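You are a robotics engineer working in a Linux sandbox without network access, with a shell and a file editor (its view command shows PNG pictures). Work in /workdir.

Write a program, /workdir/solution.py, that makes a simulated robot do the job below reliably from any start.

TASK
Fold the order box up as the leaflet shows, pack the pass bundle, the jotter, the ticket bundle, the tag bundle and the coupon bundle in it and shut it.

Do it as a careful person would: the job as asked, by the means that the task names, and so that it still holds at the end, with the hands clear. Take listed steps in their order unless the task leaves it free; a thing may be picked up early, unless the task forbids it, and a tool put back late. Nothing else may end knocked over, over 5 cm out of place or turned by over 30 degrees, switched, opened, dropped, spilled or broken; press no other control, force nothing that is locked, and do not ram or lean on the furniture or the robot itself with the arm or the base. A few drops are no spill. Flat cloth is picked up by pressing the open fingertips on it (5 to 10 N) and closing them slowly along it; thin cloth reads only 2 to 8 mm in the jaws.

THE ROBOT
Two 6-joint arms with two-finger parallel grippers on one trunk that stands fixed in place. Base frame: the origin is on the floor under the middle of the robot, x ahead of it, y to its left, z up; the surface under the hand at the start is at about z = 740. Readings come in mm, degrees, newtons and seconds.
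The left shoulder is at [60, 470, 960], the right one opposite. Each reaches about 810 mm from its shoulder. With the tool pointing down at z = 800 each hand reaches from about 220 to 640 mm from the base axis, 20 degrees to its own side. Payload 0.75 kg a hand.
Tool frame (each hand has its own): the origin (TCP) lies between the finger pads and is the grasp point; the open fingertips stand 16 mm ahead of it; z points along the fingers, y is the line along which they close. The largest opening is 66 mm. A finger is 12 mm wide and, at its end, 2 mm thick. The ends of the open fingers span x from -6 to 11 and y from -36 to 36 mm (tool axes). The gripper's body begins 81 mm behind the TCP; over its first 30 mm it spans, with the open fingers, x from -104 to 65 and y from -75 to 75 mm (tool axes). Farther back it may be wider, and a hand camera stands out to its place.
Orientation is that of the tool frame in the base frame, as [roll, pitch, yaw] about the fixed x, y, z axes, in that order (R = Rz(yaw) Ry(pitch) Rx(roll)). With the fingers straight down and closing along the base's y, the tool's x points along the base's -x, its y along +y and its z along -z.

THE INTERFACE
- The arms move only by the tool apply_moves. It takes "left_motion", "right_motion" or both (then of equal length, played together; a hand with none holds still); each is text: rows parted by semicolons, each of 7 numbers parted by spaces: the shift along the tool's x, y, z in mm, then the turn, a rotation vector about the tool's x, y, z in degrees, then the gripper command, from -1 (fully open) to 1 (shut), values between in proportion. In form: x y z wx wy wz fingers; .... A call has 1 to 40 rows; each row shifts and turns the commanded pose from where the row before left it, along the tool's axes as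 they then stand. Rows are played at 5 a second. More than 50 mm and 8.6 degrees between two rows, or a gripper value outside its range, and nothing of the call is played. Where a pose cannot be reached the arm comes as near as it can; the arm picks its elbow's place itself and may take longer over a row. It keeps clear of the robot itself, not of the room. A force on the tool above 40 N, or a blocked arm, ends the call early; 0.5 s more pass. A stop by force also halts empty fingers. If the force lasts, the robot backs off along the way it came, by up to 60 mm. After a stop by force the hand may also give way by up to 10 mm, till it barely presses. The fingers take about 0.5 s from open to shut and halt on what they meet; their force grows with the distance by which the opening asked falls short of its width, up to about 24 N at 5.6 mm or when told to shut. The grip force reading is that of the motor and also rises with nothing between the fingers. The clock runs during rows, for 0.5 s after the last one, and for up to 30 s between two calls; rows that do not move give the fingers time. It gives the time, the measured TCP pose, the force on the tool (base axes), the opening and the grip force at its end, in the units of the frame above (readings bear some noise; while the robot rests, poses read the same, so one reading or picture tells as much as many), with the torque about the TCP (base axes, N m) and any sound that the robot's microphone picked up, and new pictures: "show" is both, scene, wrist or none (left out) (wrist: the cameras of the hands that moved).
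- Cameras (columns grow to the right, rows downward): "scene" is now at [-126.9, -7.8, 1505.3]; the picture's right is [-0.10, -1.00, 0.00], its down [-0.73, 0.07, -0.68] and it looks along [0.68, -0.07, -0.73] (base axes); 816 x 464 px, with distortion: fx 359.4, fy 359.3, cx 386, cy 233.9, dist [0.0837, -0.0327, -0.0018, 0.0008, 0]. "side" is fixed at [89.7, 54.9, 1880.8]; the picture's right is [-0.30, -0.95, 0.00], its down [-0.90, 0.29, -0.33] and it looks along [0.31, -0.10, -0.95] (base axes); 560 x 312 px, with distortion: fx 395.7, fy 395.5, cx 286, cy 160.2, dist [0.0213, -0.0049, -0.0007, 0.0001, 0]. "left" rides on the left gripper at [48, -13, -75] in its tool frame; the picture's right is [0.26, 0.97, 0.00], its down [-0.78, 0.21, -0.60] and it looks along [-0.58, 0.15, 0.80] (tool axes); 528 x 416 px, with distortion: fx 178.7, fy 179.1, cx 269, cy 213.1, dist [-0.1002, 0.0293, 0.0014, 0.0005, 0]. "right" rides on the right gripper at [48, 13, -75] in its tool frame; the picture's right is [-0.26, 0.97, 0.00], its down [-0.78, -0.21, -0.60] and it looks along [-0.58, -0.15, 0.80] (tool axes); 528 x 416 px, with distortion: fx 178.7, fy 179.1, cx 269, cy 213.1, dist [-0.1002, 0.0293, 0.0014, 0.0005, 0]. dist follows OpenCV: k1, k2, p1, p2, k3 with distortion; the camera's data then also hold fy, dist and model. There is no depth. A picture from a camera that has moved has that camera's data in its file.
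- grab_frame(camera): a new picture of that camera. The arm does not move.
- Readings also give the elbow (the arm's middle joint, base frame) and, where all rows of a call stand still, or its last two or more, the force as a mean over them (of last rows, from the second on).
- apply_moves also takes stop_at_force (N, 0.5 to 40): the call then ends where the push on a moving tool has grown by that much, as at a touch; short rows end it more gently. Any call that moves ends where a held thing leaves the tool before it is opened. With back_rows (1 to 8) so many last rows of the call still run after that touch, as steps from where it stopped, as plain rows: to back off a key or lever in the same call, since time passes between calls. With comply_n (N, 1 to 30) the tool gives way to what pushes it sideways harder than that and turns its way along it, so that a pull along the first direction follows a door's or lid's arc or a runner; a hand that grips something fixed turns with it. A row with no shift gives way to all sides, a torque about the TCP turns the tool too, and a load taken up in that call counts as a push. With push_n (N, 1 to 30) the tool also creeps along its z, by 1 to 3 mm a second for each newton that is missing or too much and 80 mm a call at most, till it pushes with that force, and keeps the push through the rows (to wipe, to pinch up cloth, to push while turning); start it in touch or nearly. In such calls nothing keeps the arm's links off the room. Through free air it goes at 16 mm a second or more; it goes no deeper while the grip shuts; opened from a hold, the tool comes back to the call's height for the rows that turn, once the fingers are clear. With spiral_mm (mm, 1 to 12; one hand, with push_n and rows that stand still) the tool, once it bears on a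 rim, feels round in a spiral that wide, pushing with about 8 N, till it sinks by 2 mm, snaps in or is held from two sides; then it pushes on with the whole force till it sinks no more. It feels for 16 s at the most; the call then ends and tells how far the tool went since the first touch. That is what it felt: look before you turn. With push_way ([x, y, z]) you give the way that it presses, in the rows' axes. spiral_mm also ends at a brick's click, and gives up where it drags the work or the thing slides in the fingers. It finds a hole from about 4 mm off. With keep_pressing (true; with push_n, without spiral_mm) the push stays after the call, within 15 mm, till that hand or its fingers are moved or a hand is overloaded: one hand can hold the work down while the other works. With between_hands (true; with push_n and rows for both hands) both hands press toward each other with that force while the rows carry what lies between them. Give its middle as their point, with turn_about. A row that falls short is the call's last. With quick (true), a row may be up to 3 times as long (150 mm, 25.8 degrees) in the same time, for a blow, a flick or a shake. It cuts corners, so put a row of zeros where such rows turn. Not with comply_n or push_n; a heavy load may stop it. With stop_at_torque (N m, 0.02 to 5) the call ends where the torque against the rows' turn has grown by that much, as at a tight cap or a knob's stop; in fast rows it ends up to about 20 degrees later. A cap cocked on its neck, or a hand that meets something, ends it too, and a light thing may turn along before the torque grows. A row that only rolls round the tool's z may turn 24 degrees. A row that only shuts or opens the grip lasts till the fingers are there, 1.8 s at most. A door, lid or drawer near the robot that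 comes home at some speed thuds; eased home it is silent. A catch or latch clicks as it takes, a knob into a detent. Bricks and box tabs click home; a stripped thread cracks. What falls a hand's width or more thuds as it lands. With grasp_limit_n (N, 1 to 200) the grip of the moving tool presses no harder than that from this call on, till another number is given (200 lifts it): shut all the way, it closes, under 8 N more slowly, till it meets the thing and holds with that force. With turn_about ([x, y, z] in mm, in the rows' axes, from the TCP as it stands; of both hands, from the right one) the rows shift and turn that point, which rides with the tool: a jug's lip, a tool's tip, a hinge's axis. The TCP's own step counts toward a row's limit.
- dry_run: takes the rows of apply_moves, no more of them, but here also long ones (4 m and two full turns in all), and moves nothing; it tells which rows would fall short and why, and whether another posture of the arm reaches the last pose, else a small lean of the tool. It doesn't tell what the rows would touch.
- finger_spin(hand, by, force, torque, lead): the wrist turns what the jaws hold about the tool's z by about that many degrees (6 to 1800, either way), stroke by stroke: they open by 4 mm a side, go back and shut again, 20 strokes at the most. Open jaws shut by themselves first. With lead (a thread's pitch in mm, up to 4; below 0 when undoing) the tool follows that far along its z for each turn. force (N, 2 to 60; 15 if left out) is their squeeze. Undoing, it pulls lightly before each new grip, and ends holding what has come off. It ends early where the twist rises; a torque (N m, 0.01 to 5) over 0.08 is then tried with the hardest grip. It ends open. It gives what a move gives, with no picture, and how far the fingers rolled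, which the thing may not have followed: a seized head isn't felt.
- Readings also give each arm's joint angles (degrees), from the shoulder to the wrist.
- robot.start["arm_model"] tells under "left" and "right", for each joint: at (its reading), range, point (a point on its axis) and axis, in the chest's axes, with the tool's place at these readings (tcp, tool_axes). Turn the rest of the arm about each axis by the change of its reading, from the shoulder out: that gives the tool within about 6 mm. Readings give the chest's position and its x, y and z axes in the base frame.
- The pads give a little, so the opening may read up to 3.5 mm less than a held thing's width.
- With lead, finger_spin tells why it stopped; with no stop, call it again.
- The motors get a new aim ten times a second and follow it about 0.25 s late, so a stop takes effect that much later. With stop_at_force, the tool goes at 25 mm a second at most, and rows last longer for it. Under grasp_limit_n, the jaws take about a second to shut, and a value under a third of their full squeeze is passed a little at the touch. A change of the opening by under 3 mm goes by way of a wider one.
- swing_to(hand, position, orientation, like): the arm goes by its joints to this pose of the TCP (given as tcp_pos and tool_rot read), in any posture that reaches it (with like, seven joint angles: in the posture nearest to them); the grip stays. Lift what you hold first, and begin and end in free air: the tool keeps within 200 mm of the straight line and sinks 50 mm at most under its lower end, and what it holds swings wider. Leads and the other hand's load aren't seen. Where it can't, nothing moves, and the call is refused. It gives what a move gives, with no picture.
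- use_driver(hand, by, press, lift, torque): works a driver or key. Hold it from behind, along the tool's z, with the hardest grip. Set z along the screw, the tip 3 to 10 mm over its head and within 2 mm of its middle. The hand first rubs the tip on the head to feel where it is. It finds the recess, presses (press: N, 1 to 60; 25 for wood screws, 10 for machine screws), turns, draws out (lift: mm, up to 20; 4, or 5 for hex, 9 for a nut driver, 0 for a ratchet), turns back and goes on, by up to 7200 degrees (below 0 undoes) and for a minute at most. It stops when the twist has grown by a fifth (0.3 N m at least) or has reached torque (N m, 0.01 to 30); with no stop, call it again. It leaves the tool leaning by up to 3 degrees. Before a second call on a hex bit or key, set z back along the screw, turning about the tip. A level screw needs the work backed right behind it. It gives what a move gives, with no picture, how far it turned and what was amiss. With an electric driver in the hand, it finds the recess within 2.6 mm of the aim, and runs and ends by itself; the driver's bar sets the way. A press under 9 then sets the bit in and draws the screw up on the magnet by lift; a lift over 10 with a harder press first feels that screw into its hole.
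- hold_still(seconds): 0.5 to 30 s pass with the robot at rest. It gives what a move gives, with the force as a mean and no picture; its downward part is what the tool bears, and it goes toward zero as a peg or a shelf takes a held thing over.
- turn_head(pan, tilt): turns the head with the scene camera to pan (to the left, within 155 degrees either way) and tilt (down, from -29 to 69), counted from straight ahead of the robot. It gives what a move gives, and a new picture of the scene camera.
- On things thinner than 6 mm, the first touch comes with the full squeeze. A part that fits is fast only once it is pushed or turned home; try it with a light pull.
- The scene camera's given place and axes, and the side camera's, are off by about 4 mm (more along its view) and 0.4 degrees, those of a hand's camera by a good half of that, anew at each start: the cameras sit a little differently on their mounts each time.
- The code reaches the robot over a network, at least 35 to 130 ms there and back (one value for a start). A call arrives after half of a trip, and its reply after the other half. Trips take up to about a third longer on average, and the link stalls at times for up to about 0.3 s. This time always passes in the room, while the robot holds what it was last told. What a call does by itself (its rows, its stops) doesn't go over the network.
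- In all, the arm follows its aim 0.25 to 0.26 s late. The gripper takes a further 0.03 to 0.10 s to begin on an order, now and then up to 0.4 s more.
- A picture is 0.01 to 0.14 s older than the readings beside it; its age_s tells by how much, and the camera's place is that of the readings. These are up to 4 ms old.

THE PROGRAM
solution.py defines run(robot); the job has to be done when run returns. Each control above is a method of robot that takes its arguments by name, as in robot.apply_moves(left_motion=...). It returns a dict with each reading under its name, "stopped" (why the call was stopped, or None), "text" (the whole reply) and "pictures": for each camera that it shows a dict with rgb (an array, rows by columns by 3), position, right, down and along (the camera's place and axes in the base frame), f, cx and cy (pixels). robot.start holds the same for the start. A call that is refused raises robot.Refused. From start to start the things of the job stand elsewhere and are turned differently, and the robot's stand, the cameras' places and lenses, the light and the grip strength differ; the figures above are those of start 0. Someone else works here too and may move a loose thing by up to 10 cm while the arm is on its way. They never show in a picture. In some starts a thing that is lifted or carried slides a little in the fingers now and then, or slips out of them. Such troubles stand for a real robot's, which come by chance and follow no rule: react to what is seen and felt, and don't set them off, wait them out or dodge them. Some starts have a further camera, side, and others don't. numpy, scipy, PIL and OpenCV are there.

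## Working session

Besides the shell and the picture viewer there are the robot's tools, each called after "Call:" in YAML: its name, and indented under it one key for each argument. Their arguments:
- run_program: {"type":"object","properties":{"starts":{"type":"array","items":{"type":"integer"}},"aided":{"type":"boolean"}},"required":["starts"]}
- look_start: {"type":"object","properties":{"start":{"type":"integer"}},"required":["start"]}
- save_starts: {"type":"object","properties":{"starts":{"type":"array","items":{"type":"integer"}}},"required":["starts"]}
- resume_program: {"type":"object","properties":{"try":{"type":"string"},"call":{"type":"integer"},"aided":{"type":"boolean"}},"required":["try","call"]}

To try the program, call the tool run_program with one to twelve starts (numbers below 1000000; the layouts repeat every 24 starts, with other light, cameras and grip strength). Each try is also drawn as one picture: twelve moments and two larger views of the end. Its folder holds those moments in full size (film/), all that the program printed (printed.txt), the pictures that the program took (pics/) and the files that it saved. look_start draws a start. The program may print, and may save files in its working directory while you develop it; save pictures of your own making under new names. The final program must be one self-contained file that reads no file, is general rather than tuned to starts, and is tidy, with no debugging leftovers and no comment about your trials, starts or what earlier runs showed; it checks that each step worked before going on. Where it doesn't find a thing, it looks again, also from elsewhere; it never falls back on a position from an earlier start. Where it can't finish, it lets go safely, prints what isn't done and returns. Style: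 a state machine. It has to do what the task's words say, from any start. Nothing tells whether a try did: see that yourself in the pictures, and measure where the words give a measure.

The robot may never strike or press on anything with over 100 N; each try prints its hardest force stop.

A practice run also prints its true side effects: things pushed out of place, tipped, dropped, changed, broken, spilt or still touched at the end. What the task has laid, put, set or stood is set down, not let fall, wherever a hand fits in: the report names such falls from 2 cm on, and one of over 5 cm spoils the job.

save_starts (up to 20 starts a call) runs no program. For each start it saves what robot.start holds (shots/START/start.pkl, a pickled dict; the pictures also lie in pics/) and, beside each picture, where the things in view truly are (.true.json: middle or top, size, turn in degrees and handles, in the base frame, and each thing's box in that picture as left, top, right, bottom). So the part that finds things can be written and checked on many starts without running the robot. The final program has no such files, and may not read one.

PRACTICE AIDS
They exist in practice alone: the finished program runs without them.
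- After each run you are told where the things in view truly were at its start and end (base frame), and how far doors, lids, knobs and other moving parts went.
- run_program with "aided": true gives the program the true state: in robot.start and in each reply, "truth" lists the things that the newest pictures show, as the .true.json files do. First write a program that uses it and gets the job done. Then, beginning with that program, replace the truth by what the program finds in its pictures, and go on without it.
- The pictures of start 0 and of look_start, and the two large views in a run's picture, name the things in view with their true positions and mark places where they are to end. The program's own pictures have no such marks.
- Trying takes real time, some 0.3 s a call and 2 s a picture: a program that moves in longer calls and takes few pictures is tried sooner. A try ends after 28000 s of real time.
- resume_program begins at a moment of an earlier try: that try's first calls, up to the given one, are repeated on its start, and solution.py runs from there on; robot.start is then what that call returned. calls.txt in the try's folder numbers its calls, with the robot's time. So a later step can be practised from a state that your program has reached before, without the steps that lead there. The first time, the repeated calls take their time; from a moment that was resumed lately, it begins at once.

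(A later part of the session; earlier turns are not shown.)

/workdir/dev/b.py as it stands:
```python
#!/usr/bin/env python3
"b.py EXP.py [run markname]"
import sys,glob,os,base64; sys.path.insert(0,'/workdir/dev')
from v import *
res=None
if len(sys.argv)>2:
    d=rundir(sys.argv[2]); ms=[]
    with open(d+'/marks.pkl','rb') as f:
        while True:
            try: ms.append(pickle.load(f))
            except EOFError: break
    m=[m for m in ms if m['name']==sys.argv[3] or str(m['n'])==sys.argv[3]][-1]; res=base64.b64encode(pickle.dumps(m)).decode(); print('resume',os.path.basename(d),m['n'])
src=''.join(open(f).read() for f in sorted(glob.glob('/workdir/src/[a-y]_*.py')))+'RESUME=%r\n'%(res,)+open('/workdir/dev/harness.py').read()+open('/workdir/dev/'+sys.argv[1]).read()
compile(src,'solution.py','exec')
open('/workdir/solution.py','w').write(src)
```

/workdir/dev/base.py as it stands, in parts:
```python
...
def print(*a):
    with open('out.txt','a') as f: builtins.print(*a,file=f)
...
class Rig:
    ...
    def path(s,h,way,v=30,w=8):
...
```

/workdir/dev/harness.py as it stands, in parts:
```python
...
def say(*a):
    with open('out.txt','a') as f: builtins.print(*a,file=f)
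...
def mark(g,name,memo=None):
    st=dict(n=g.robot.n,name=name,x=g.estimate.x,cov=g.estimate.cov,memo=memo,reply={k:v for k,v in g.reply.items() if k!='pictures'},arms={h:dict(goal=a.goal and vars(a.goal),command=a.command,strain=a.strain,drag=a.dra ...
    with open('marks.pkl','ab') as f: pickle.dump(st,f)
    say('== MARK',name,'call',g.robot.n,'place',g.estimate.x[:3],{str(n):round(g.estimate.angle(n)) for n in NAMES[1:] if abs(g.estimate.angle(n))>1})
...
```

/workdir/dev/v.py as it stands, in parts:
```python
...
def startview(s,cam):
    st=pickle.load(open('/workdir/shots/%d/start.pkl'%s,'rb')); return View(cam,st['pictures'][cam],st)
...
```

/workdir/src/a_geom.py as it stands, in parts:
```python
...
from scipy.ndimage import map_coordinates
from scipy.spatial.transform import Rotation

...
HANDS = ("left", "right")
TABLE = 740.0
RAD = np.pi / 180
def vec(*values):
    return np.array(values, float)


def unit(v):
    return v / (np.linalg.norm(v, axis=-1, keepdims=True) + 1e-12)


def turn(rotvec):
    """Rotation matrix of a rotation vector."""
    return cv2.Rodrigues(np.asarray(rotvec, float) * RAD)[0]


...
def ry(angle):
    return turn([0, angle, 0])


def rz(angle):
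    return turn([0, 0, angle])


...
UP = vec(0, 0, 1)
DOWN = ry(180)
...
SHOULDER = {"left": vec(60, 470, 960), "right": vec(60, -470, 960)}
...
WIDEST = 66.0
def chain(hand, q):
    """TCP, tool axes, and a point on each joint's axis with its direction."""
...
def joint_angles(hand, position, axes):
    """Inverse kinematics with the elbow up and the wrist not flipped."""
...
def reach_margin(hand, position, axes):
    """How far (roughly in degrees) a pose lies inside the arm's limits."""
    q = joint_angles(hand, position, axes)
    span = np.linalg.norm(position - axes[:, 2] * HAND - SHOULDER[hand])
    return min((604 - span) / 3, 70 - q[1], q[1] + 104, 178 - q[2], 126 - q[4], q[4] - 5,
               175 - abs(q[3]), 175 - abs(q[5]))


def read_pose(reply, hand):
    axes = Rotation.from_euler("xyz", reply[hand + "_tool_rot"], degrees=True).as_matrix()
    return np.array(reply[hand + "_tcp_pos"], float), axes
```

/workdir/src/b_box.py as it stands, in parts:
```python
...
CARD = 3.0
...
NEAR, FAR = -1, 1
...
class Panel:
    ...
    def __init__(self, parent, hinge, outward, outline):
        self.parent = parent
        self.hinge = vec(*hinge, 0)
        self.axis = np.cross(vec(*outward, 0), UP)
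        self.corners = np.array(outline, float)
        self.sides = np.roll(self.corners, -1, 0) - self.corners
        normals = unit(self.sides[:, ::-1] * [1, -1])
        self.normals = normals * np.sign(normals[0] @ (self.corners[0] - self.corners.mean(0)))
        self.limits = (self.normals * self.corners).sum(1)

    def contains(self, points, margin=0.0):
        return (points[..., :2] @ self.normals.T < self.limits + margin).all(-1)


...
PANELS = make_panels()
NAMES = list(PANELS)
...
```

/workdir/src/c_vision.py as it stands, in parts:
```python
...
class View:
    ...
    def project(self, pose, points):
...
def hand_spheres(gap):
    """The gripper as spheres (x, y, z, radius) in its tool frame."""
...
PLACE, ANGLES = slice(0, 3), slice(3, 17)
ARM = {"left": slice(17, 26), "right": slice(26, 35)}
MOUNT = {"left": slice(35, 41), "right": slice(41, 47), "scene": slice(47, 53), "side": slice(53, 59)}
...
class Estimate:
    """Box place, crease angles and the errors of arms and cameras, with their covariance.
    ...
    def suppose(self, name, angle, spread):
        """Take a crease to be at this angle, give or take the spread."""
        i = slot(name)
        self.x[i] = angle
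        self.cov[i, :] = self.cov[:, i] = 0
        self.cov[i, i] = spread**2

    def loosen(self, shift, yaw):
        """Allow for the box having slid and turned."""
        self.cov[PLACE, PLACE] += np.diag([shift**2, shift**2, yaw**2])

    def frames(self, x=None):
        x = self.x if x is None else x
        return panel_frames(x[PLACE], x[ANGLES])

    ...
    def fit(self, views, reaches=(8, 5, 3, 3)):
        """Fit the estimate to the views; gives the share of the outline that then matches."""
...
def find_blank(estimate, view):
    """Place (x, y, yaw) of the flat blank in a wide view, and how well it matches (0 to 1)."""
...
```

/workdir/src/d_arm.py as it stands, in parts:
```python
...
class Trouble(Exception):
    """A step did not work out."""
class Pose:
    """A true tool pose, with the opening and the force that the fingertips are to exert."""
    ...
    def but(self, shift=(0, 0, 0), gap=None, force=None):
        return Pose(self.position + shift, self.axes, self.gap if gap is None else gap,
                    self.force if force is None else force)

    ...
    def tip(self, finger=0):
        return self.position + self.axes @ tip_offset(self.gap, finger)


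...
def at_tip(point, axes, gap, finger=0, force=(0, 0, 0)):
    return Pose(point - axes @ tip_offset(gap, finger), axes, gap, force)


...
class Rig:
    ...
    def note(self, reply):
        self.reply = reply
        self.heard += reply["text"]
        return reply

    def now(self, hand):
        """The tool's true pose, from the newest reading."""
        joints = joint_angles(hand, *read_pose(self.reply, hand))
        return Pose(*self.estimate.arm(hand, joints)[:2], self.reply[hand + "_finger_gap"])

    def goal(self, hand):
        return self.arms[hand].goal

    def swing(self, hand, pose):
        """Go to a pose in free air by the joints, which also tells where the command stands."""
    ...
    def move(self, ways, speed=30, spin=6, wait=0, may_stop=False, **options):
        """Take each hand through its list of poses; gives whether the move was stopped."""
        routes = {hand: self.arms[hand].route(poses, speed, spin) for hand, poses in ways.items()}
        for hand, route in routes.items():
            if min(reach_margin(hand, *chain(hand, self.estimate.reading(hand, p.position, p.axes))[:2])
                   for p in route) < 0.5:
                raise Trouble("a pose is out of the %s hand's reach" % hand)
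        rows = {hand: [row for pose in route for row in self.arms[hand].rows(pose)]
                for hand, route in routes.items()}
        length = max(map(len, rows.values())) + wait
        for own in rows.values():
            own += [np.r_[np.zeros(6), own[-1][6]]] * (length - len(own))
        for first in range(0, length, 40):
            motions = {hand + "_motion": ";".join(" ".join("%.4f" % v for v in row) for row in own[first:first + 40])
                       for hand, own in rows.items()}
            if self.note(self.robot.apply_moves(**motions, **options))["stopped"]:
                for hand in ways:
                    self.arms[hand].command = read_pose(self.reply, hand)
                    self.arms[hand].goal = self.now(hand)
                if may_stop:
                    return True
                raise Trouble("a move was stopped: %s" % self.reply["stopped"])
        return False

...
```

```bash
cd /workdir; cp src/e_steps.py dev/old_e_steps.py
python3 - <<'E'
import re
s=open('src/d_arm.py').read()
s=s.replace('''            if self.note(self.robot.apply_moves(**motions, **options))["stopped"]:
                for hand in ways:
                    self.arms[hand].command = read_pose(self.reply, hand)
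                    self.arms[hand].goal = self.now(hand)
                if may_stop:
                    return True
                raise Trouble("a move was stopped: %s" % self.reply["stopped"])
''','''            reply = self.note(self.robot.apply_moves(**motions, **options))
            if reply["stopped"] or "out of reach" in reply["text"]:
                for hand in ways:
                    self.arms[hand].command = read_pose(reply, hand)
                    self.arms[hand].goal = self.now(hand)
                if may_stop and reply["stopped"]:
                    return True
                raise Trouble("a move was cut short: %s" % (reply["stopped"] or "out of reach"))
''')
open('src/d_arm.py','w').write(s)
E
cat > src/e_plan.py <<'E'
# ---------------------------------------------------------- choosing poses

SIDE_OF = {"left": 1, "right": -1}
OTHER = {"left": "right", "right": "left"}
PLATE_X, PLATE_Z = 185.0, 846.0       # the robot's own deck, with the margin that it keeps
LEAFLET_X = 598.0


def pointing(closing, lean=(0, 0, 0)):
    """Tool axes with y along the closing line, pointing down, then turned by the lean."""
    y = unit(np.array(closing, float))
    return turn(lean) @ np.array([np.cross(y, -UP), y, -UP]).T


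def heading(hand, point):
    d = point - SHOULDER[hand]
    return np.arctan2(d[1], d[0]) / RAD


def leaning(direction, lean):
    """Tool axes with the fingers pointing down and, by the lean, along the direction."""
    return rz(direction) @ ry(-lean) @ DOWN


def resting_on(point, axes, gap, force):
    """The pose in which the lowest corner of the fingertips lies level with the point."""
    return at_tip(point + UP * 5 * abs(axes[2, 0]), axes, gap, 0, (0, 0, -force))


def looking(hand, target, distance, tilt, direction, roll=0):
    """A pose from which the hand's camera sees the target just beside the fingers."""
    axes = leaning(direction, tilt) @ rz(roll)
    sight = axes @ unit(vec(-0.2, 0.08 * SIDE_OF[hand], 1))
    eye = target - sight * distance
    return Pose(eye - axes @ vec(48, -13 * SIDE_OF[hand], -75), axes, WIDEST)


def spheres_of(poses, fingers=True):
    """The gripper's spheres in the room for each of the poses."""
    every = []
    for pose in poses:
        local = np.vstack([hand_spheres(pose.gap), (45, 0, -90, 23)])
        local = local[local[:, 2] < (99 if fingers else -60)]
        every.append(np.c_[pose.position + local[:, :3] @ pose.axes.T, local[:, 3]])
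    return np.vstack(every)


def gap_between(a, b):
    return (cdist(a[:, :3], b[:, :3]) - a[:, 3:] - b[:, 3]).min()


def card_spheres(frames):
    return np.vstack([np.c_[origin + PANELS[name].grid @ axes.T, np.full(len(PANELS[name].grid), 2)]
                      for name, (axes, origin) in frames.items()])


def ease(hand, poses, obstacles):
    """The least room (in mm, reach counted alike) that the gripper's body has along the poses."""
    body = spheres_of(poses, fingers=False)
    x, _, z, radius = body.T
    deck = np.hypot(np.maximum(x - PLATE_X, 0), np.maximum(z - PLATE_Z, 0)) - radius
    leaflet = LEAFLET_X + 0.2 * (z - TABLE) - x - radius
    reach = min(reach_margin(hand, pose.position, pose.axes) for pose in poses)
    return min(deck.min(), leaflet.min(), (z - TABLE - radius).min(), gap_between(body, obstacles), 3 * reach - 9)


def ranked(rig, hand, ways, enough=20):
    """(score, poses) for each way, given as (cost, poses); the best first."""
    obstacles = card_spheres(rig.estimate.frames())
    scored = [(min(ease(hand, poses, obstacles), enough) - cost, poses) for cost, poses in ways]
    return sorted(scored, key=lambda pair: -pair[0])


def choose(rig, ways):
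    """One of its ways for each hand, such that they have most room, also from each other."""
    best = {hand: ranked(rig, hand, options)[:12] for hand, options in ways.items()}
    if len(best) == 1:
        say("  choose", {h: round(o[0][0]) for h, o in best.items()})
        return {hand: options[0][1] for hand, options in best.items()}
    shapes = {hand: [spheres_of(poses) for _, poses in options] for hand, options in best.items()}
    pairs = [(left[0] + right[0] + 2 * min(gap_between(a, b), 25), left[1], right[1], left[0], right[0], gap_between(a, b))
             for left, a in zip(best["left"], shapes["left"]) for right, b in zip(best["right"], shapes["right"])]
    _, left, right, *rest = max(pairs, key=lambda pair: pair[0])
    say("  choose", vec(*rest))
    return {"left": left, "right": right}


def transit(hand, start, end):
    """Poses along the straight line, with the tool turning as the joints would turn it."""
    a, b = (joint_angles(hand, pose.position, pose.axes) for pose in (start, end))
    count = 1 + int(abs(b - a).max() / 30)
    between = [Pose(start.position + (end.position - start.position) * t, chain(hand, a + (b - a) * t)[1], end.gap)
               for t in np.arange(1, count) / count]
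    return between + [end]


def travel(rig, targets, height=130):
    """Take the hands up, across and down to the targets, the fingertips at least so high on the way."""
    def above(pose):
        return pose.but(UP * max(TABLE + height - pose.tip()[2], 0), force=(0, 0, 0))
    ways = {}
    for hand, target in targets.items():
        start = above(rig.goal(hand))
        ways[hand] = [start, *transit(hand, start, above(target)), target]
    rig.move(ways, speed=40, spin=8)
E
python3 - <<'E'
s=open('/workdir/src/a_geom.py').read()
s=s.replace("from scipy.spatial.transform","from scipy.spatial.distance import cdist\nfrom scipy.spatial.transform")
open('/workdir/src/a_geom.py','w').write(s)
s=open('/workdir/src/b_box.py').read()
s=s.replace('''        self.limits = (self.normals * self.corners).sum(1)
''','''        self.limits = (self.normals * self.corners).sum(1)
        spans = [np.linspace(a, b, 2 + int((b - a) / 15)) for a, b in zip(self.corners.min(0), self.corners.max(0))]
        grid = np.stack(np.meshgrid(*spans, [0]), -1).reshape(-1, 3)
        self.grid = grid[self.contains(grid, 4)]
''')
open('/workdir/src/b_box.py','w').write(s)
E
rm src/e_steps.py
cat > src/f_steps.py <<'E'
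# ------------------------------------------------------------ common moves

WORK_PLACE = vec(385, 30, 0)
CREASE = 0.004 / 176        # N m per degree for each mm of a crease
SET_FROM, SET_SHARE = 12, 0.55


def rest_pose(hand):
    return Pose((330, SIDE_OF[hand] * 430, 1020), DOWN, WIDEST)


def box_axes(rig):
    return rz(rig.estimate.x[2])


def box_point(rig, x, y, z):
    return vec(*rig.estimate.x[:2], TABLE) + box_axes(rig) @ vec(x, y, z)


def calibrate(rig):
    estimate = rig.estimate
    for hand in HANDS:
        rig.swing(hand, rest_pose(hand))
    view = rig.view("scene")
    estimate.x[PLACE], match = find_blank(estimate, view)
    say("blank", estimate.x[PLACE], match, estimate.fit([view]))
    for hand in HANDS:
        for k, (x, y, distance, tilt, swivel, roll) in enumerate((
                (0, 90, 330, 10, 0, 0), (-40, 120, 230, 5, 0, 70), (40, 120, 230, 5, 0, -70),
                (0, 110, 230, 35, 30, 0), (-60, 60, 230, 30, -35, 0))):
            target = box_point(rig, x, y if hand == "left" else -y - 60, 0)
            pose = looking(hand, target, distance, tilt, heading(hand, target) + swivel, roll)
            rig.move({hand: [pose]}, wait=1)
            match = estimate.fit([rig.view(hand)], (24, 16, 10, 5, 3, 3) if k < 2 else (12, 8, 5, 3, 3))
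            say("  fit %.2f" % match, len(estimate.misses[0]), estimate.x[ARM[hand]], estimate.x[MOUNT[hand]][:3])
        rig.move({hand: [rest_pose(hand)]})


def look(rig, *cameras, reaches=(12, 8, 5, 3, 3)):
    match = rig.estimate.fit([rig.view(camera) for camera in cameras], reaches)
    say("  look %.2f" % match, len(rig.estimate.misses[0]), rig.estimate.x[:3],
        {str(n): round(rig.estimate.angle(n)) for n in NAMES[1:] if abs(rig.estimate.angle(n)) > 1})
    return match


def stand_back(rig, y=0):
    """Take both hands out of the way, to where their cameras see the box."""
    poses = {}
    for hand in HANDS:
        target = box_point(rig, 0, y + 70 * SIDE_OF[hand], 0)
        poses[hand] = looking(hand, target, 290, 25, heading(hand, target) - 15 * SIDE_OF[hand])
    travel(rig, poses)


def hinge_frame(rig, name, along):
    """A point on the crease, and the directions outward, along the crease and up off the parent."""
    panel = PANELS[name]
    axes, origin = rig.estimate.frames()[panel.parent]
    axis = axes @ panel.axis
    return origin + axes @ (panel.hinge + abs(panel.axis) * along), np.cross(axes[:, 2], axis), axis, axes[:, 2]


def holds(rig, hand, spots, force=20):
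    """Ways to press the open fingertips on the flat card at one of the spots (cost, x, y)."""
    ways = []
    for cost, x, y in spots:
        point = box_point(rig, x, y, CARD)
        for lean in (10, 20, 30, 38):
            for swivel in (0, -20, 20, -40, 40):
                pose = resting_on(point, leaning(heading(hand, point) + swivel, lean), 40, force)
                ways.append((cost + abs(lean - 20) / 5 + abs(swivel) / 15, [pose]))
    return ways


def press_down(rig, hand, pose):
    rig.move({hand: [pose.but(force=(0, 0, 0)), pose]}, speed=4)


def hover(pose, height=15):
    return pose.but(UP * height, force=(0, 0, 0))


def pinch_up(rig, hand, name, along, width, inset=6.0):
    """Stand one fingertip behind the crease, pinch the flat panel's edge with the other and tip it up."""
    hinge, out, axis, _ = hinge_frame(rig, name, along)
    span = width + inset

    def way(flip, pitch):
        foot = hinge - out * inset + UP * (CARD / 2 + 5 * abs(np.sin(pitch * RAD)))

        def pose(tilt, gap, force=0, height=0):
            axes = turn(axis * tilt) @ pointing(out * flip, out * pitch)
            return at_tip(foot + UP * height, axes, min(gap, WIDEST), -flip, (0, 0, -force))
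        return [pose(-3, span + 7, 22), pose(-3, span, 22), pose(-3, span - 6, 22), pose(15, span - 7.5, 22),
                pose(35, span - 9.5, 22), pose(35, span + 7, 15), pose(35, span + 7), pose(35, span + 7, 0, 20)]

    poses = choose(rig, {hand: [(abs(pitch) / 3, way(flip, pitch))
                                for flip in (1, -1) for pitch in (0, 8, -8, 16, -16)]})[hand]
    travel(rig, {hand: hover(poses[0])})
    press_down(rig, hand, poses[0])
    rig.move({hand: poses[1:3]}, wait=1)
    rig.move({hand: poses[3:5]}, spin=5, may_stop=True)
    rig.move({hand: poses[5:]})
    rig.estimate.suppose(name, 14, 10)
    rig.estimate.loosen(3, 1.5)


def sweeps(rig, name, along, width, length, end, overlap=11):
    """Ways to carry a raised panel over with the pad of the outer finger."""
    hinge, out, axis, up = hinge_frame(rig, name, along)
    start = rig.estimate.angle(name)

    def way(flip, pitch):
        axes = pointing(out * flip, out * pitch)
        poses = []
        for angle in np.linspace(start, end, 2 + int((end - start) / 9)):
            radial, inward = (turn(axis * angle) @ v for v in (out, up))
            strain = angle - max(start, SET_SHARE * (angle - SET_FROM))
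            force = inward * 1000 * CREASE * length * strain / (width - overlap / 2)
            force -= radial * np.interp(angle, (50, 90), (4, 0))
            point = hinge - inward * CARD / 2
            point += radial * width - up * overlap if angle < 90 else radial * (width - overlap)
            point[2] = max(point[2], TABLE + 1.5 + 5 * abs(axes[2, 0]))
            poses.append(at_tip(point, axes, WIDEST, flip, force))
        return [poses[0].but(out * 6, force=(0, 0, 0))] + poses

    return [(abs(pitch) / 4, way(flip, pitch)) for flip in (1, -1) for pitch in (0, 10, -10, 20, -20, 30, -30)]
E
cat > dev/e6.py <<'E'
def experiment(g,st):
    E=g.estimate; name=('side',FAR)
    stand_back(g); look(g,'scene','left','right')
    W=choose(g,{'left':sweeps(g,name,40,51,176,178),'right':holds(g,'right',[(0,0,-60),(1,-20,-75),(2,0,-105)])})
    P=W['left']; H=W['right'][0]
    travel(g,{'left':hover(P[0]),'right':hover(H)})
    press_down(g,'right',H)
    g.move({'left':P[:1]},speed=5)
    for i in range(1,len(P),3):
        g.move({'left':P[i:i+3]},speed=6); g.view('left')
    g.move({'left':[P[-1].but(force=(0,0,-15))]}); g.view('left')
    g.move({'left':[p.but(force=(0,0,0)) for p in P[::-1][:11]]},speed=10)
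    g.move({'right':[hover(H)]})
    E.suppose(name,88,10); E.loosen(3,1.5)
    stand_back(g); look(g,'scene','left','right'); mark(g,'swept')
E
python3 dev/b.py e6.py 19 pinched
```

```text
resume 019_start2 42
```

Call:
resume_program:
  try: "runs/019_start2"
  call: 42
  aided: true

```text
start 2: the program ran to its end; ended at 108 s after 29 calls; force stops 0; side effects: none; picture: runs/021_start2/film.png
truly, at the start (base frame, mm): order box middle [411.0, 80.0, 741.0], turned -172.0 degrees; pass bundle middle [373.0, 376.0, 748.0], turned -28.0 degrees; order box inside top [411.0, 78.0, 743.0], turned -172.0 degrees; jotter middle [561.0, 384.0, 748.0], turned 42.0 degrees; ticket bundle middle [626.0, -300.0, 748.0], turned -62.0 degrees; tag bundle middle [332.0, -444.0, 748.0], turned 96.0 degrees; coupon bundle middle [509.0, -386.0, 748.0], turned -136.0 degrees; order box right lid wing middle [332.0, -166.0, 741.0], turned to 0.0 degrees (shut 90.0, open 0.0); order box right front ear middle [274.0, 180.0, 741.0], turned to -0.0 degrees (shut 90.0, open 0.0); order box right back ear middle [306.0, -52.0, 741.0], turned to 0.0 degrees (shut 90.0, open 0.0); order box right side middle [289.0, 63.0, 741.0], turned to 0.0 degrees (shut 90.0, open 0.0); order box front wall middle [394.0, 196.0, 741.0], turned to -0.0 degrees (shut 90.0, open 0.0); order box lid middle [442.0, -147.0, 741.0], turned to 0.0 degrees (shut 90.0, open 0.0); order box wall top middle [390.0, 225.0, 741.0], turned to -0.0 degrees (shut 90.0, open 0.0); order box back wall middle [427.0, -36.0, 741.0], turned to -0.0 degrees (shut 90.0, open 0.0); order box inner wall middle [387.0, 253.0, 741.0], turned to -0.0 degrees (shut 90.0, open 0.0)
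truly, at the end (base frame, mm): order box middle [385.0, 38.0, 742.0], turned -175.0 degrees; pass bundle middle [373.0, 376.0, 748.0], turned -28.0 degrees; order box inside top [385.0, 36.0, 743.0], turned -175.0 degrees; jotter middle [561.0, 384.0, 748.0], turned 42.0 degrees; ticket bundle middle [626.0, -300.0, 748.0], turned -62.0 degrees; tag bundle middle [332.0, -444.0, 748.0], turned 96.0 degrees; coupon bundle middle [509.0, -386.0, 748.0], turned -136.0 degrees; order box wall top middle [373.0, 184.0, 742.0], turned to 0.9 degrees (shut 90.0, open 0.0); order box inner wall middle [371.0, 212.0, 742.0], turned to 0.0 degrees (shut 90.0, open 0.0); order box back wall middle [394.0, -79.0, 742.0], turned to -0.0 degrees (shut 90.0, open 0.0); order box front wall middle [375.0, 155.0, 742.0], turned to 0.2 degrees (shut 90.0, open 0.0); order box right back ear middle [272.0, -88.0, 742.0], turned to 0.2 degrees (shut 90.0, open 0.0); order box lid middle [403.0, -191.0, 741.0], turned to 0.0 degrees (shut 90.0, open 0.0); order box right front ear middle [254.0, 145.0, 742.0], turned to 0.3 degrees (shut 90.0, open 0.0); order box right lid wing middle [292.0, -203.0, 742.0], turned to 0.3 degrees (shut 90.0, open 0.0); order box left front ear middle [478.0, 163.0, 766.0], turned to -5.4 degrees (shut 90.0, open 0.0)
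truly, parts that move: order box right lid wing turns from 90 (shut) to 0 (open) degrees: 0 at the start, 0 to 0.3 on the way, 0.3 at the end; order box right front ear turns from 90 (shut) to 0 (open) degrees: -0 at the start, -0 to 0.3 on the way, 0.3 at the end; order box right back ear turns from 90 (shut) to 0 (open) degrees: 0 at the start, 0 to 0.2 on the way, 0.2 at the end; order box right side turns from 90 (shut) to 0 (open) degrees: 0 at the start, 0 to 0.1 on the way, 0.1 at the end; order box front wall turns from 90 (shut) to 0 (open) degrees: -0 at the start, -0 to 0.7 on the way, 0.2 at the end; order box lid turns from 90 (shut) to 0 (open) degrees: 0 at the start, 0 to 0 on the way, 0 at the end; order box wall top turns from 90 (shut) to 0 (open) degrees: -0 at the start, -0 to 0.9 on the way, 0.9 at the end; order box back wall turns from 90 (shut) to 0 (open) degrees: -0 at the start, -0 to 0.1 on the way, -0 at the end
```

```bash
cd /workdir; cat > dev/o.sh <<'E'
#!/bin/bash
d=$(ls -d /workdir/runs/* | tail -1); [ -n "$1" ] && d=$(ls -d /workdir/runs/$1* | head -1); echo $d; cut -c1-250 $d/out.txt
E
chmod +x dev/o.sh; dev/o.sh
```

```text
/workdir/runs/021_start2
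43 t73 l tip [-46.  148.3 170. ] err [ 0.7 -1.4  0.5] 0.3 F [ 4.4 -4.8 -1.4] gap 64.0 0.0  
43 t73 r tip [ -47.1 -151.   168.4] err [ 0.7 -1.8 -1.1] 0.4 F [ 3.6  2.2 -1.8] gap 65.9 0.1  
   TRUTH 44 ['scene'] ([392.0, 39.0, 741.0], 3.0, 0) {'wall top': 0.9, 'front wall': 0.7}
   TRUTH 45 ['left'] ([392.0, 39.0, 741.0], 3.0, 0) {'wall top': 0.9, 'front wall': 0.7}
   TRUTH 46 ['right'] ([392.0, 39.0, 741.0], 3.0, 0) {'wall top': 0.9, 'front wall': 0.7}
  look 0.97 549 [391.   35.6   2.6] {"('side', 1)": 14}
  choose [17.5 18.  44.1]
47 t80 l tip [117.5  41.1  17. ] err [-1.9  1.1 -0.4] 0.3 F [ 0.4 -0.2  1.6] gap 64.0 0.0  
47 t80 r tip [  -1.4 -105.9   17.7] err [-1.4 -0.8 -2. ] 0.2 F [-0.1  0.6  1.8] gap 39.9 0.1  
48 t82 r tip [  -1.6 -105.7    3.9] err [-1.6 -0.7 -0.8] 0.1 F [ 3.3  4.1 23.9] gap 39.9 0.0  
49 t83 l tip [116.4  41.9   4.2] err [-2.9  1.8  1.9] 0.5 F [-5.2  4.8  6.3] gap 64.3 1.1  
50 t85 l tip [107.4  42.6  14.7] err [-0.5  2.5 -0.7] 0.4 F [ 8.  -0.7 -2.2] gap 65.1 2.7  
   TRUTH 51 ['left'] ([391.0, 40.0, 741.0], 4.0, 0) {'far side': 26.6, 'front wall': 0.7, 'wall top': 0.9}
52 t87 l tip [94.7 43.  30.9] err [ 2.2  3.  -1.5] 0.4 F [14.3 -7.5 -2.7] gap 64.9 2.9  
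   TRUTH 53 ['left'] ([390.0, 40.0, 741.0], 4.0, 0) {'far side': 49.3, 'front wall': 0.6, 'wall top': 0.9}
54 t89 l tip [73.5 42.4 42.4] err [2.1 2.3 1.5] 0.7 F [10.7 -4.9 -1.4] gap 64.7 2.3  
   TRUTH 55 ['left'] ([390.0, 40.0, 741.0], 4.0, 0) {'far side': 77.1, 'front wall': 0.6, 'wall top': 0.9}
56 t90 l tip [51.1 41.5 41.2] err [-1.   1.4  1.4] 0.3 F [ 9.4 -3.9  1.7] gap 64.5 2.4  
   TRUTH 57 ['left'] ([390.0, 40.0, 741.0], 4.0, 0) {'far side': 105.7, 'front wall': 0.6, 'wall top': 0.9}
58 t92 l tip [34.4 39.8 30.7] err [-2.1 -0.2 -0.3] 0.3 F [ 8.6 -3.7 -0.3] gap 64.7 2.8  
   TRUTH 59 ['left'] ([390.0, 40.0, 741.0], 4.0, 0) {'far side': 134.9, 'far back ear': -0.7, 'far front ear': -0.7, 'wall top': 0.9}
60 t94 l tip [33.3 39.1 26.6] err [ 6.7 -0.7 10.4] 1.3 F [ 6.2 -0.9 16.4] gap 64.3 0.9  
   TRUTH 61 ['left'] ([390.0, 40.0, 741.0], 4.0, 0) {'far side': 140.3, 'far back ear': -6.8, 'far front ear': -6.5, 'wall top': 0.9}
62 t96 l tip [35.9 37.9 22.2] err [11.9 -1.7 17.6] 2.2 F [ 1.2  0.5 20.7] gap 64.0 0.8  
   TRUTH 63 ['left'] ([390.0, 40.0, 741.0], 4.0, 0) {'far side': 143.0, 'far back ear': -13.4, 'far front ear': -13.2, 'wall top': 0.9}
64 t97 l tip [35.8 38.1 21.1] err [11.7 -1.5 16.5] 2.5 F [ 2.8 -2.2 22.3] gap 64.3 0.8  
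   TRUTH 65 ['left'] ([390.0, 40.0, 741.0], 4.0, 0) {'far side': 144.5, 'far back ear': -17.5, 'far front ear': -17.3, 'wall top': 0.9}
66 t100 l tip [63.1 41.6 41.9] err [-0.9  1.6  0.3] 0.4 F [-5.3  5.3  0.9] gap 64.0 0.3  
67 t101 r tip [  -1.9 -106.1   17. ] err [-1.9 -1.1 -2.7] 0.4 F [ 0.7  0.5 -3.9] gap 39.9 0.0  
68 t107 l tip [-45.4 150.3 170.9] err [1.2 0.5 1.4] 0.5 F [ 4.1 -4.  -1.1] gap 64.0 0.1  
68 t107 r tip [ -46.9 -149.8  167.2] err [ 0.9 -0.6 -2.3] 0.2 F [ 3.2  3.8 -1.9] gap 65.9 0.1  
   TRUTH 69 ['scene'] ([385.0, 38.0, 742.0], 5.0, 0) {'wall top': 0.9, 'far front ear': -5.4}
   TRUTH 70 ['left'] ([385.0, 38.0, 742.0], 5.0, 0) {'wall top': 0.9, 'far front ear': -5.4}
   TRUTH 71 ['right'] ([385.0, 38.0, 742.0], 5.0, 0) {'wall top': 0.9, 'far front ear': -5.4}
  look 0.94 544 [383.5  34.8   4.1] {"('side', 1)": 84}
== MARK swept call 71 place [383.5  34.8   4.1] {"('side', 1)": 84}
```

```bash
cd /workdir; python3 dev/m.py 21 53l 61l 65l 69s 70l 71r
```

```text
(no output)
```

View /workdir/pics/m.png

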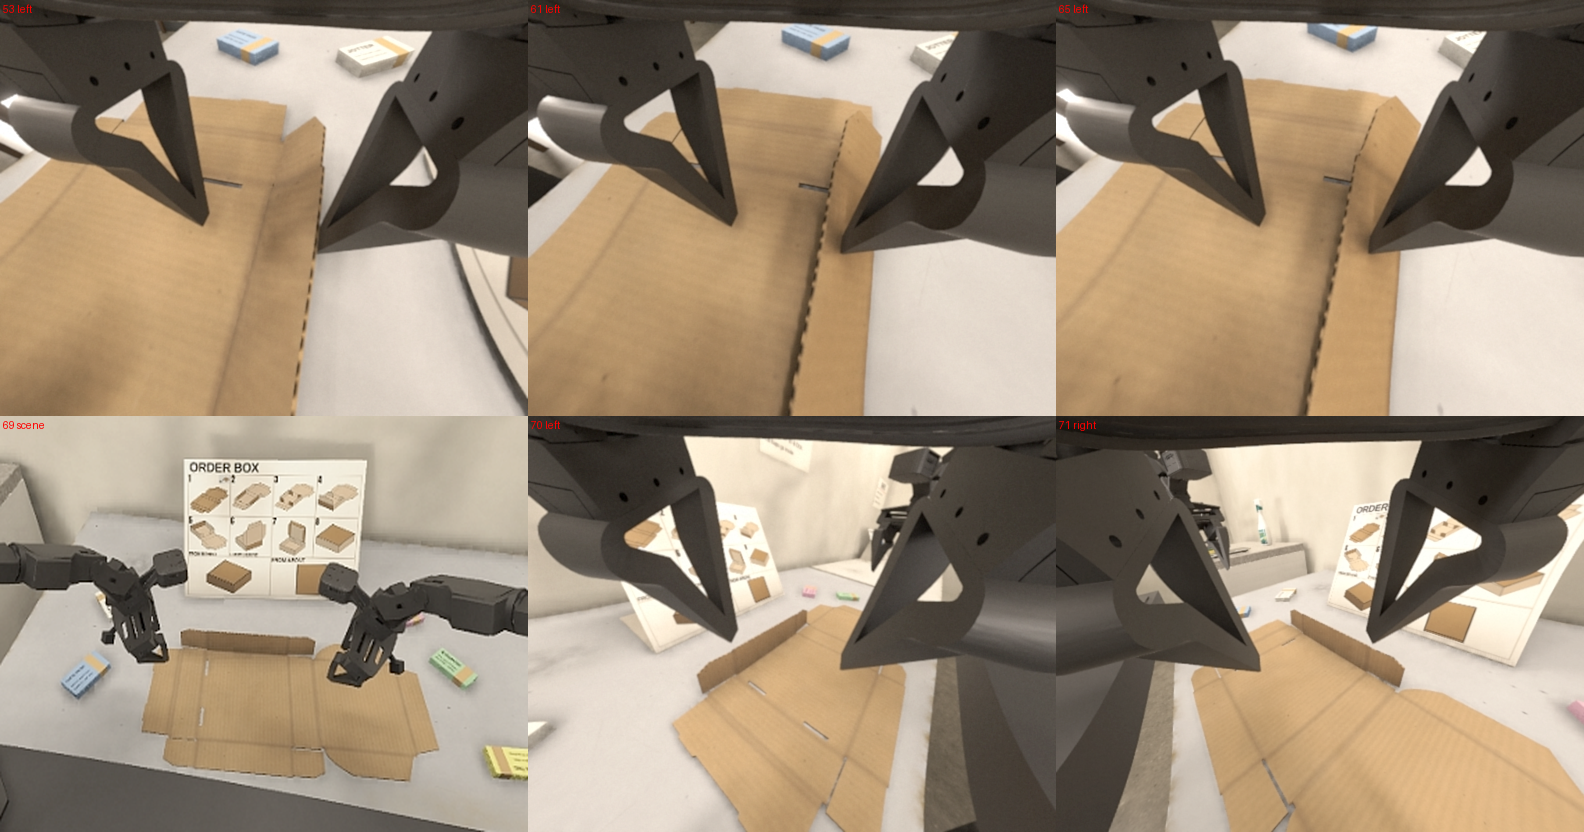

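```bash
cd /workdir; cat > dev/e7.py <<'E'
def experiment(g,st):
    E=g.estimate; name=('side',NEAR)
    pinch_up(g,'right',name,-40,51)
    stand_back(g); look(g,'scene','left','right'); mark(g,'pinched2')
    W=choose(g,{'right':sweeps(g,name,-40,51,176,150),'left':holds(g,'left',[(0,0,60),(1,20,75),(2,0,105)])})
    P=W['right']; H=W['left'][0]; A=np.linspace(E.angle(name),150,len(P)); say(A)
    travel(g,{'right':hover(P[0]),'left':hover(H)})
    press_down(g,'left',H)
    g.move({'right':P[:1]},speed=5)
    at=0
    for peak,dwell in ((100,0),(100,20),(120,0),(120,20),(132,0),(132,20)):
        i=int(abs(A-peak).argmin()); j=int(abs(A-(0.55*(peak-12)-8)).argmin())
        g.move({'right':P[at+1:i+1]},speed=8); g.view('right')
        if dwell: g.robot.hold_still(seconds=dwell); g.view('right')
        g.move({'right':[p.but(force=(0,0,0)) for p in P[j:i][::-1]]},speed=10); g.view('right'); at=j
    mark(g,'near')
E
python3 dev/b.py e7.py 21 swept
```

```text
resume 021_start2 71
```

Call:
resume_program:
  try: "runs/021_start2"
  call: 71
  aided: true

```text
start 2: the program ran to its end; ended at 114 s after 2 calls; force stops 0; side effects: none; picture: runs/022_start2/film.png
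truly, at the start (base frame, mm): order box middle [411.0, 80.0, 741.0], turned -172.0 degrees; pass bundle middle [373.0, 376.0, 748.0], turned -28.0 degrees; order box inside top [411.0, 78.0, 743.0], turned -172.0 degrees; jotter middle [561.0, 384.0, 748.0], turned 42.0 degrees; ticket bundle middle [626.0, -300.0, 748.0], turned -62.0 degrees; tag bundle middle [332.0, -444.0, 748.0], turned 96.0 degrees; coupon bundle middle [509.0, -386.0, 748.0], turned -136.0 degrees; order box right lid wing middle [332.0, -166.0, 741.0], turned to 0.0 degrees (shut 90.0, open 0.0); order box right front ear middle [274.0, 180.0, 741.0], turned to -0.0 degrees (shut 90.0, open 0.0); order box right back ear middle [306.0, -52.0, 741.0], turned to 0.0 degrees (shut 90.0, open 0.0); order box right side middle [289.0, 63.0, 741.0], turned to 0.0 degrees (shut 90.0, open 0.0); order box front wall middle [394.0, 196.0, 741.0], turned to -0.0 degrees (shut 90.0, open 0.0); order box lid middle [442.0, -147.0, 741.0], turned to 0.0 degrees (shut 90.0, open 0.0); order box wall top middle [390.0, 225.0, 741.0], turned to -0.0 degrees (shut 90.0, open 0.0); order box back wall middle [427.0, -36.0, 741.0], turned to -0.0 degrees (shut 90.0, open 0.0); order box inner wall middle [387.0, 253.0, 741.0], turned to -0.0 degrees (shut 90.0, open 0.0)
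truly, at the end (base frame, mm): order box middle [385.0, 38.0, 742.0], turned -175.0 degrees; pass bundle middle [373.0, 376.0, 748.0], turned -28.0 degrees; order box inside top [385.0, 36.0, 743.0], turned -175.0 degrees; jotter middle [561.0, 384.0, 748.0], turned 42.0 degrees; ticket bundle middle [626.0, -300.0, 748.0], turned -62.0 degrees; tag bundle middle [332.0, -444.0, 748.0], turned 96.0 degrees; coupon bundle middle [509.0, -386.0, 748.0], turned -136.0 degrees; order box right side middle [263.0, 28.0, 742.0], turned to 0.1 degrees (shut 90.0, open 0.0); order box right back ear middle [272.0, -88.0, 742.0], turned to 0.2 degrees (shut 90.0, open 0.0); order box back wall middle [394.0, -79.0, 742.0], turned to -0.0 degrees (shut 90.0, open 0.0); order box right front ear middle [254.0, 145.0, 742.0], turned to 0.3 degrees (shut 90.0, open 0.0); order box inner wall middle [371.0, 212.0, 742.0], turned to 0.0 degrees (shut 90.0, open 0.0); order box wall top middle [373.0, 184.0, 742.0], turned to 0.9 degrees (shut 90.0, open 0.0); order box front wall middle [375.0, 155.0, 742.0], turned to 0.2 degrees (shut 90.0, open 0.0); order box right lid wing middle [292.0, -203.0, 742.0], turned to 0.3 degrees (shut 90.0, open 0.0); order box left front ear middle [478.0, 163.0, 766.0], turned to -5.4 degrees (shut 90.0, open 0.0)
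truly, parts that move: order box right lid wing turns from 90 (shut) to 0 (open) degrees: 0 at the start, 0 to 0.3 on the way, 0.3 at the end; order box right front ear turns from 90 (shut) to 0 (open) degrees: -0 at the start, -0 to 0.3 on the way, 0.3 at the end; order box right back ear turns from 90 (shut) to 0 (open) degrees: 0 at the start, 0 to 0.2 on the way, 0.2 at the end; order box right side turns from 90 (shut) to 0 (open) degrees: 0 at the start, 0 to 0.1 on the way, 0.1 at the end; order box front wall turns from 90 (shut) to 0 (open) degrees: -0 at the start, -0 to 0.7 on the way, 0.2 at the end; order box lid turns from 90 (shut) to 0 (open) degrees: 0 at the start, 0 to 0 on the way, 0 at the end; order box wall top turns from 90 (shut) to 0 (open) degrees: -0 at the start, -0 to 0.9 on the way, 0.9 at the end; order box back wall turns from 90 (shut) to 0 (open) degrees: -0 at the start, -0 to 0.1 on the way, -0 at the end
```

```bash
cd /workdir; dev/o.sh | cut -c1-200
```

```text
/workdir/runs/022_start2
  choose {'right': -10}
72 t113 r tip [-125.   -39.3   15.4] err [-2.4  0.7 -1. ] 0.3 F [0.6 1.1 1.7] gap 65.9 0.0  
73 t114 r tip [-125.   -39.7    8.7] err [-2.5  0.3  7.3] 0.3 F [0.3 0.9 2.7] gap 65.9 0.0  ["right hand out of reach, approached as far as the arm can: row 3 (row 3: the arm would meet the robot's bo
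Traceback (most recent call last):
  File "solution.py", line 911, in run
    try: experiment(g,st)
         ~~~~~~~~~~^^^^^^
  File "solution.py", line 920, in experiment
    pinch_up(g,'right',name,-40,51)
    ~~~~~~~~^^^^^^^^^^^^^^^^^^^^^^^
  File "solution.py", line 841, in pinch_up
    press_down(rig, hand, poses[0])
    ~~~~~~~~~~^^^^^^^^^^^^^^^^^^^^^
  File "solution.py", line 817, in press_down
    rig.move({hand: [pose.but(force=(0, 0, 0)), pose]}, speed=4)
    ~~~~~~~~^^^^^^^^^^^^^^^^^^^^^^^^^^^^^^^^^^^^^^^^^^^^^^^^^^^^
  File "solution.py", line 629, in move
    raise Trouble("a move was cut short: %s" % (reply["stopped"] or "out of reach"))
<run_path>.Trouble: a move was cut short: out of reach
```

```bash
cd /workdir; cat > dev/w.py <<'E'
"offline: whole src with a fake rig"
import glob,sys,pickle,time
def say(*a): print(*a)
for _f in sorted(glob.glob('/workdir/src/[a-y]_*.py')): exec(compile(open(_f).read(),_f,'exec'))
np.set_printoptions(precision=1,suppress=True,linewidth=200)
class Stop(Exception): pass
class Fake:
    def __init__(s,place,**ang):
        s.estimate=Estimate(); s.estimate.x[PLACE]=place
E
cat > dev/t5.py <<'E'
import sys; sys.path.insert(0,'dev')
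from v import *
for s,cam in ((2,'scene'),(0,'scene'),(4,'scene'),(13,'scene')):
    v=startview(s,cam); im=v.rgb[60:290,170:620]
    Image.fromarray(im).resize((900,460),Image.LANCZOS).save(f'pics/l{s}.png')
W=Image.new('RGB',(1800,920))
for i,s in enumerate((2,0,4,13)): W.paste(Image.open(f'pics/l{s}.png'),(i%2*900,i//2*460))
W.save('pics/m.png')
E
python3 dev/t5.py
```

```text
(no output)
```

View /workdir/pics/m.png

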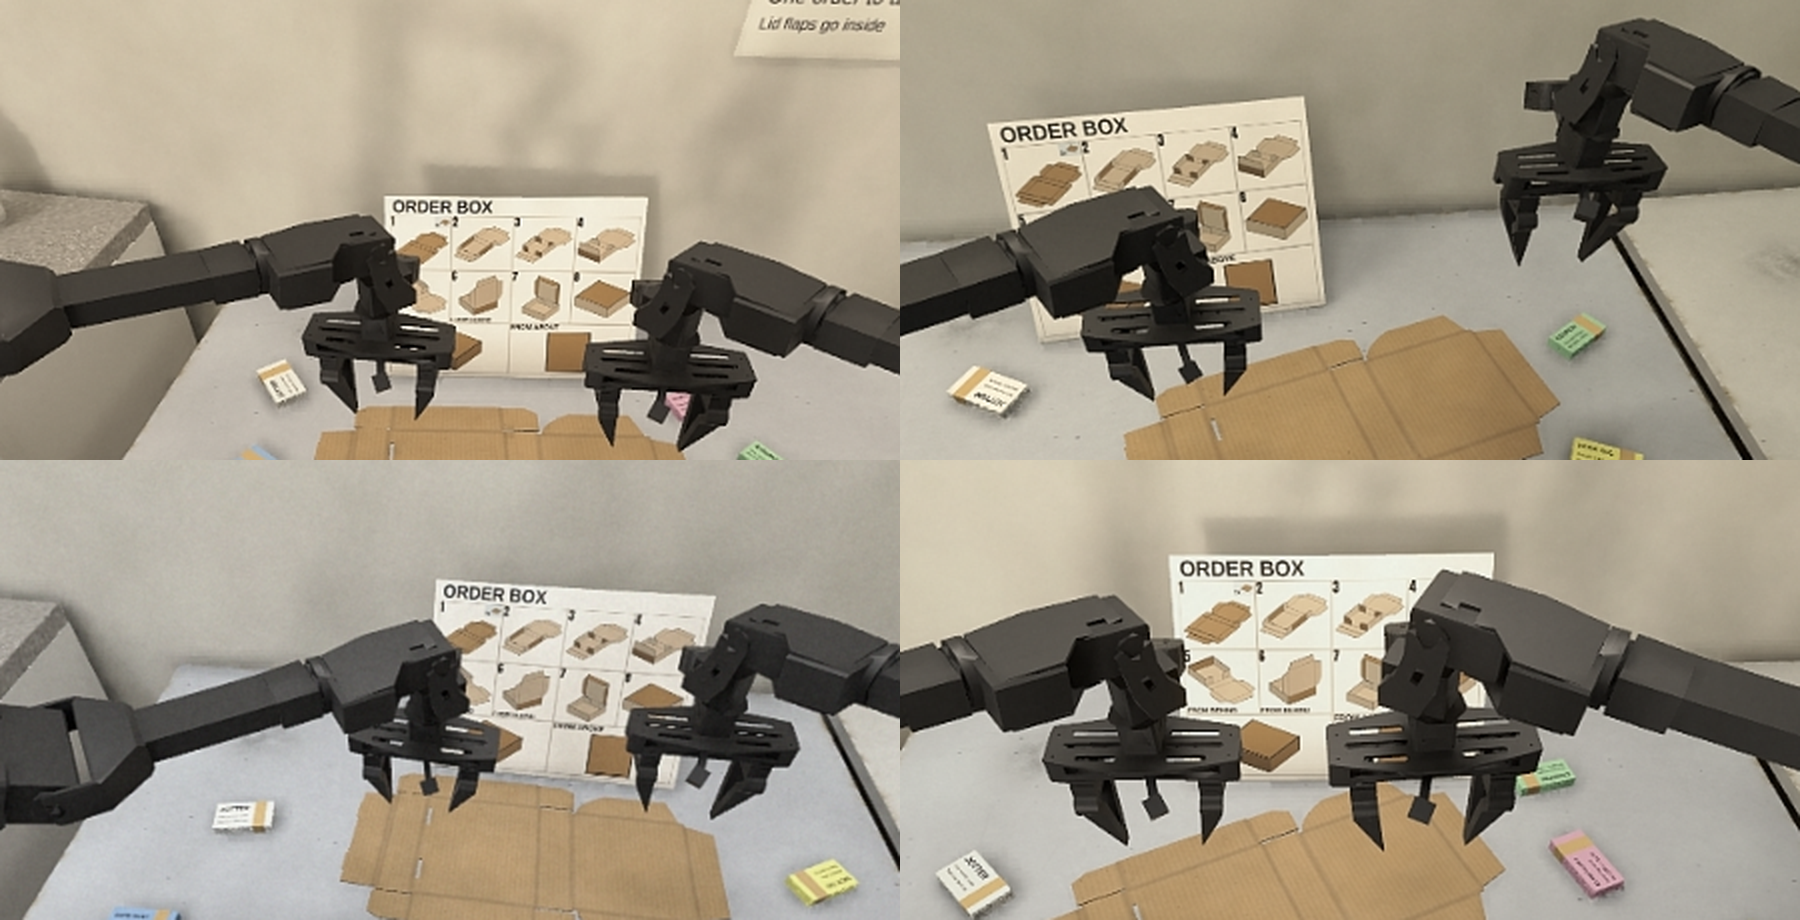

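```bash
cd /workdir; cat > dev/t5.py <<'E'
import sys; sys.path.insert(0,'dev')
from v import *
from scipy.optimize import least_squares
for s,px in ((0,[(88,124),(403,97),(425,303),(138,344)]),(4,[(436,119),(716,136),(680,332),(np.nan,np.nan)]),(13,[(269,95),(594,93),(np.nan,)*2,(287,322)])):
    v=startview(s,'scene'); px=np.array(px)/2+[170,60]
    def pts(p):
        R=rz(p[2]); u=R@vec(np.sin(p[3]*RAD),0,np.cos(p[3]*RAD)); w=R@vec(0,1,0); o=vec(p[0],p[1],742)
        return np.array([o+w*p[4]/2+u*p[5],o-w*p[4]/2+u*p[5],o-w*p[4]/2,o+w*p[4]/2])
    r=least_squares(lambda p:np.nan_to_num((v.project((v.position,v.axes),pts(p))-px).ravel()),[620,0,0,20,430,300]); print(s,r.x,r.cost)
E
python3 dev/t5.py
```

```text
0 [652.8 133.    5.8  33.  422.7 300.2] 0.3540342859890064
4 [ 623.2 -124.1   -3.1   37.   435.2  307.6] 2.7085595555666736e-18
13 [625.7 -11.5  -0.1  27.8 415.2 303.2] 4.4529620377915674e-26
```

```bash
cd /workdir; sed -i 's/LEAFLET_X + 0.2 \* (z - TABLE) - x - radius/(LEAFLET_X + 0.55 * (z - TABLE) - x) * 0.87 - radius/' src/e_plan.py
python3 - <<'E'
s=open('/workdir/src/f_steps.py').read()
s=s.replace('''def pinch_up(rig, hand, name, along, width, inset=6.0):
    """Stand one fingertip behind the crease, pinch the flat panel's edge with the other and tip it up."""
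''','''def pinches(rig, name, along, width, inset=6.0):
    """Ways to stand one fingertip behind the crease, pinch the flat panel's edge with the other and tip it up."""
''')
s=s.replace('''    poses = choose(rig, {hand: [(abs(pitch) / 3, way(flip, pitch))
                                for flip in (1, -1) for pitch in (0, 8, -8, 16, -16)]})[hand]
''','''    return [(abs(pitch) / 3, way(flip, pitch)) for flip in (1, -1) for pitch in (0, 8, -8, 16, -16)]


def pinch_up(rig, hand, name, along, width):
    poses = choose(rig, {hand: pinches(rig, name, along, width)})[hand]
''')
open('/workdir/src/f_steps.py','w').write(s)
E
cat > dev/t6.py <<'E'
exec(open('dev/w.py').read())
for x in (395,405,415,425):
  for y in (20,50):
    g=Fake((x,y,0)); out=[]
    for name,hand,al,w in ((('side',FAR),'left',55,51),(('side',NEAR),'left',55,51),(('side',NEAR),'right',-55,51),(('wing',FAR),'right',-245,43.4),(('wing',NEAR),'right',-245,43.4),('flap','right',0,43.3),('inner','left',0,49)):
        a=ranked(g,hand,pinches(g,name,al,w))[0][0]; g.estimate.suppose(name,14,1)
        b=ranked(g,hand,sweeps(g,name,al,w,176,140))[0][0]; g.estimate.suppose(name,0,1); out.append('%s %s %d/%d'%(name,hand[0],a,b))
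    print(x,y,' | '.join(out))
E
python3 dev/t6.py
```

```text
395 20 ('side', 1) l 8/15 | ('side', -1) l -2/6 | ('side', -1) r -2/6 | ('wing', 1) r 20/20 | ('wing', -1) r 6/18 | flap r 20/20 | inner l 20/20
395 50 ('side', 1) l 13/17 | ('side', -1) l -2/6 | ('side', -1) r -2/6 | ('wing', 1) r 20/20 | ('wing', -1) r 6/18 | flap r 20/20 | inner l 20/20
405 20 ('side', 1) l 0/15 | ('side', -1) l 7/16 | ('side', -1) r 7/16 | ('wing', 1) r 20/20 | ('wing', -1) r 16/20 | flap r 20/20 | inner l 20/20
405 50 ('side', 1) l 7/17 | ('side', -1) l 7/16 | ('side', -1) r 5/16 | ('wing', 1) r 20/20 | ('wing', -1) r 16/20 | flap r 20/20 | inner l 20/20
415 20 ('side', 1) l -5/13 | ('side', -1) l 17/20 | ('side', -1) r 16/20 | ('wing', 1) r 20/20 | ('wing', -1) r 20/20 | flap r 20/20 | inner l 20/20
415 50 ('side', 1) l 8/15 | ('side', -1) l 17/20 | ('side', -1) r 14/20 | ('wing', 1) r 20/20 | ('wing', -1) r 20/20 | flap r 20/20 | inner l 20/20
425 20 ('side', 1) l -18/10 | ('side', -1) l 20/20 | ('side', -1) r 17/20 | ('wing', 1) r 20/20 | ('wing', -1) r 20/20 | flap r 20/20 | inner l 20/20
425 50 ('side', 1) l 3/15 | ('side', -1) l 20/20 | ('side', -1) r 14/20 | ('wing', 1) r 20/20 | ('wing', -1) r 20/20 | flap r 20/20 | inner l 20/20
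```

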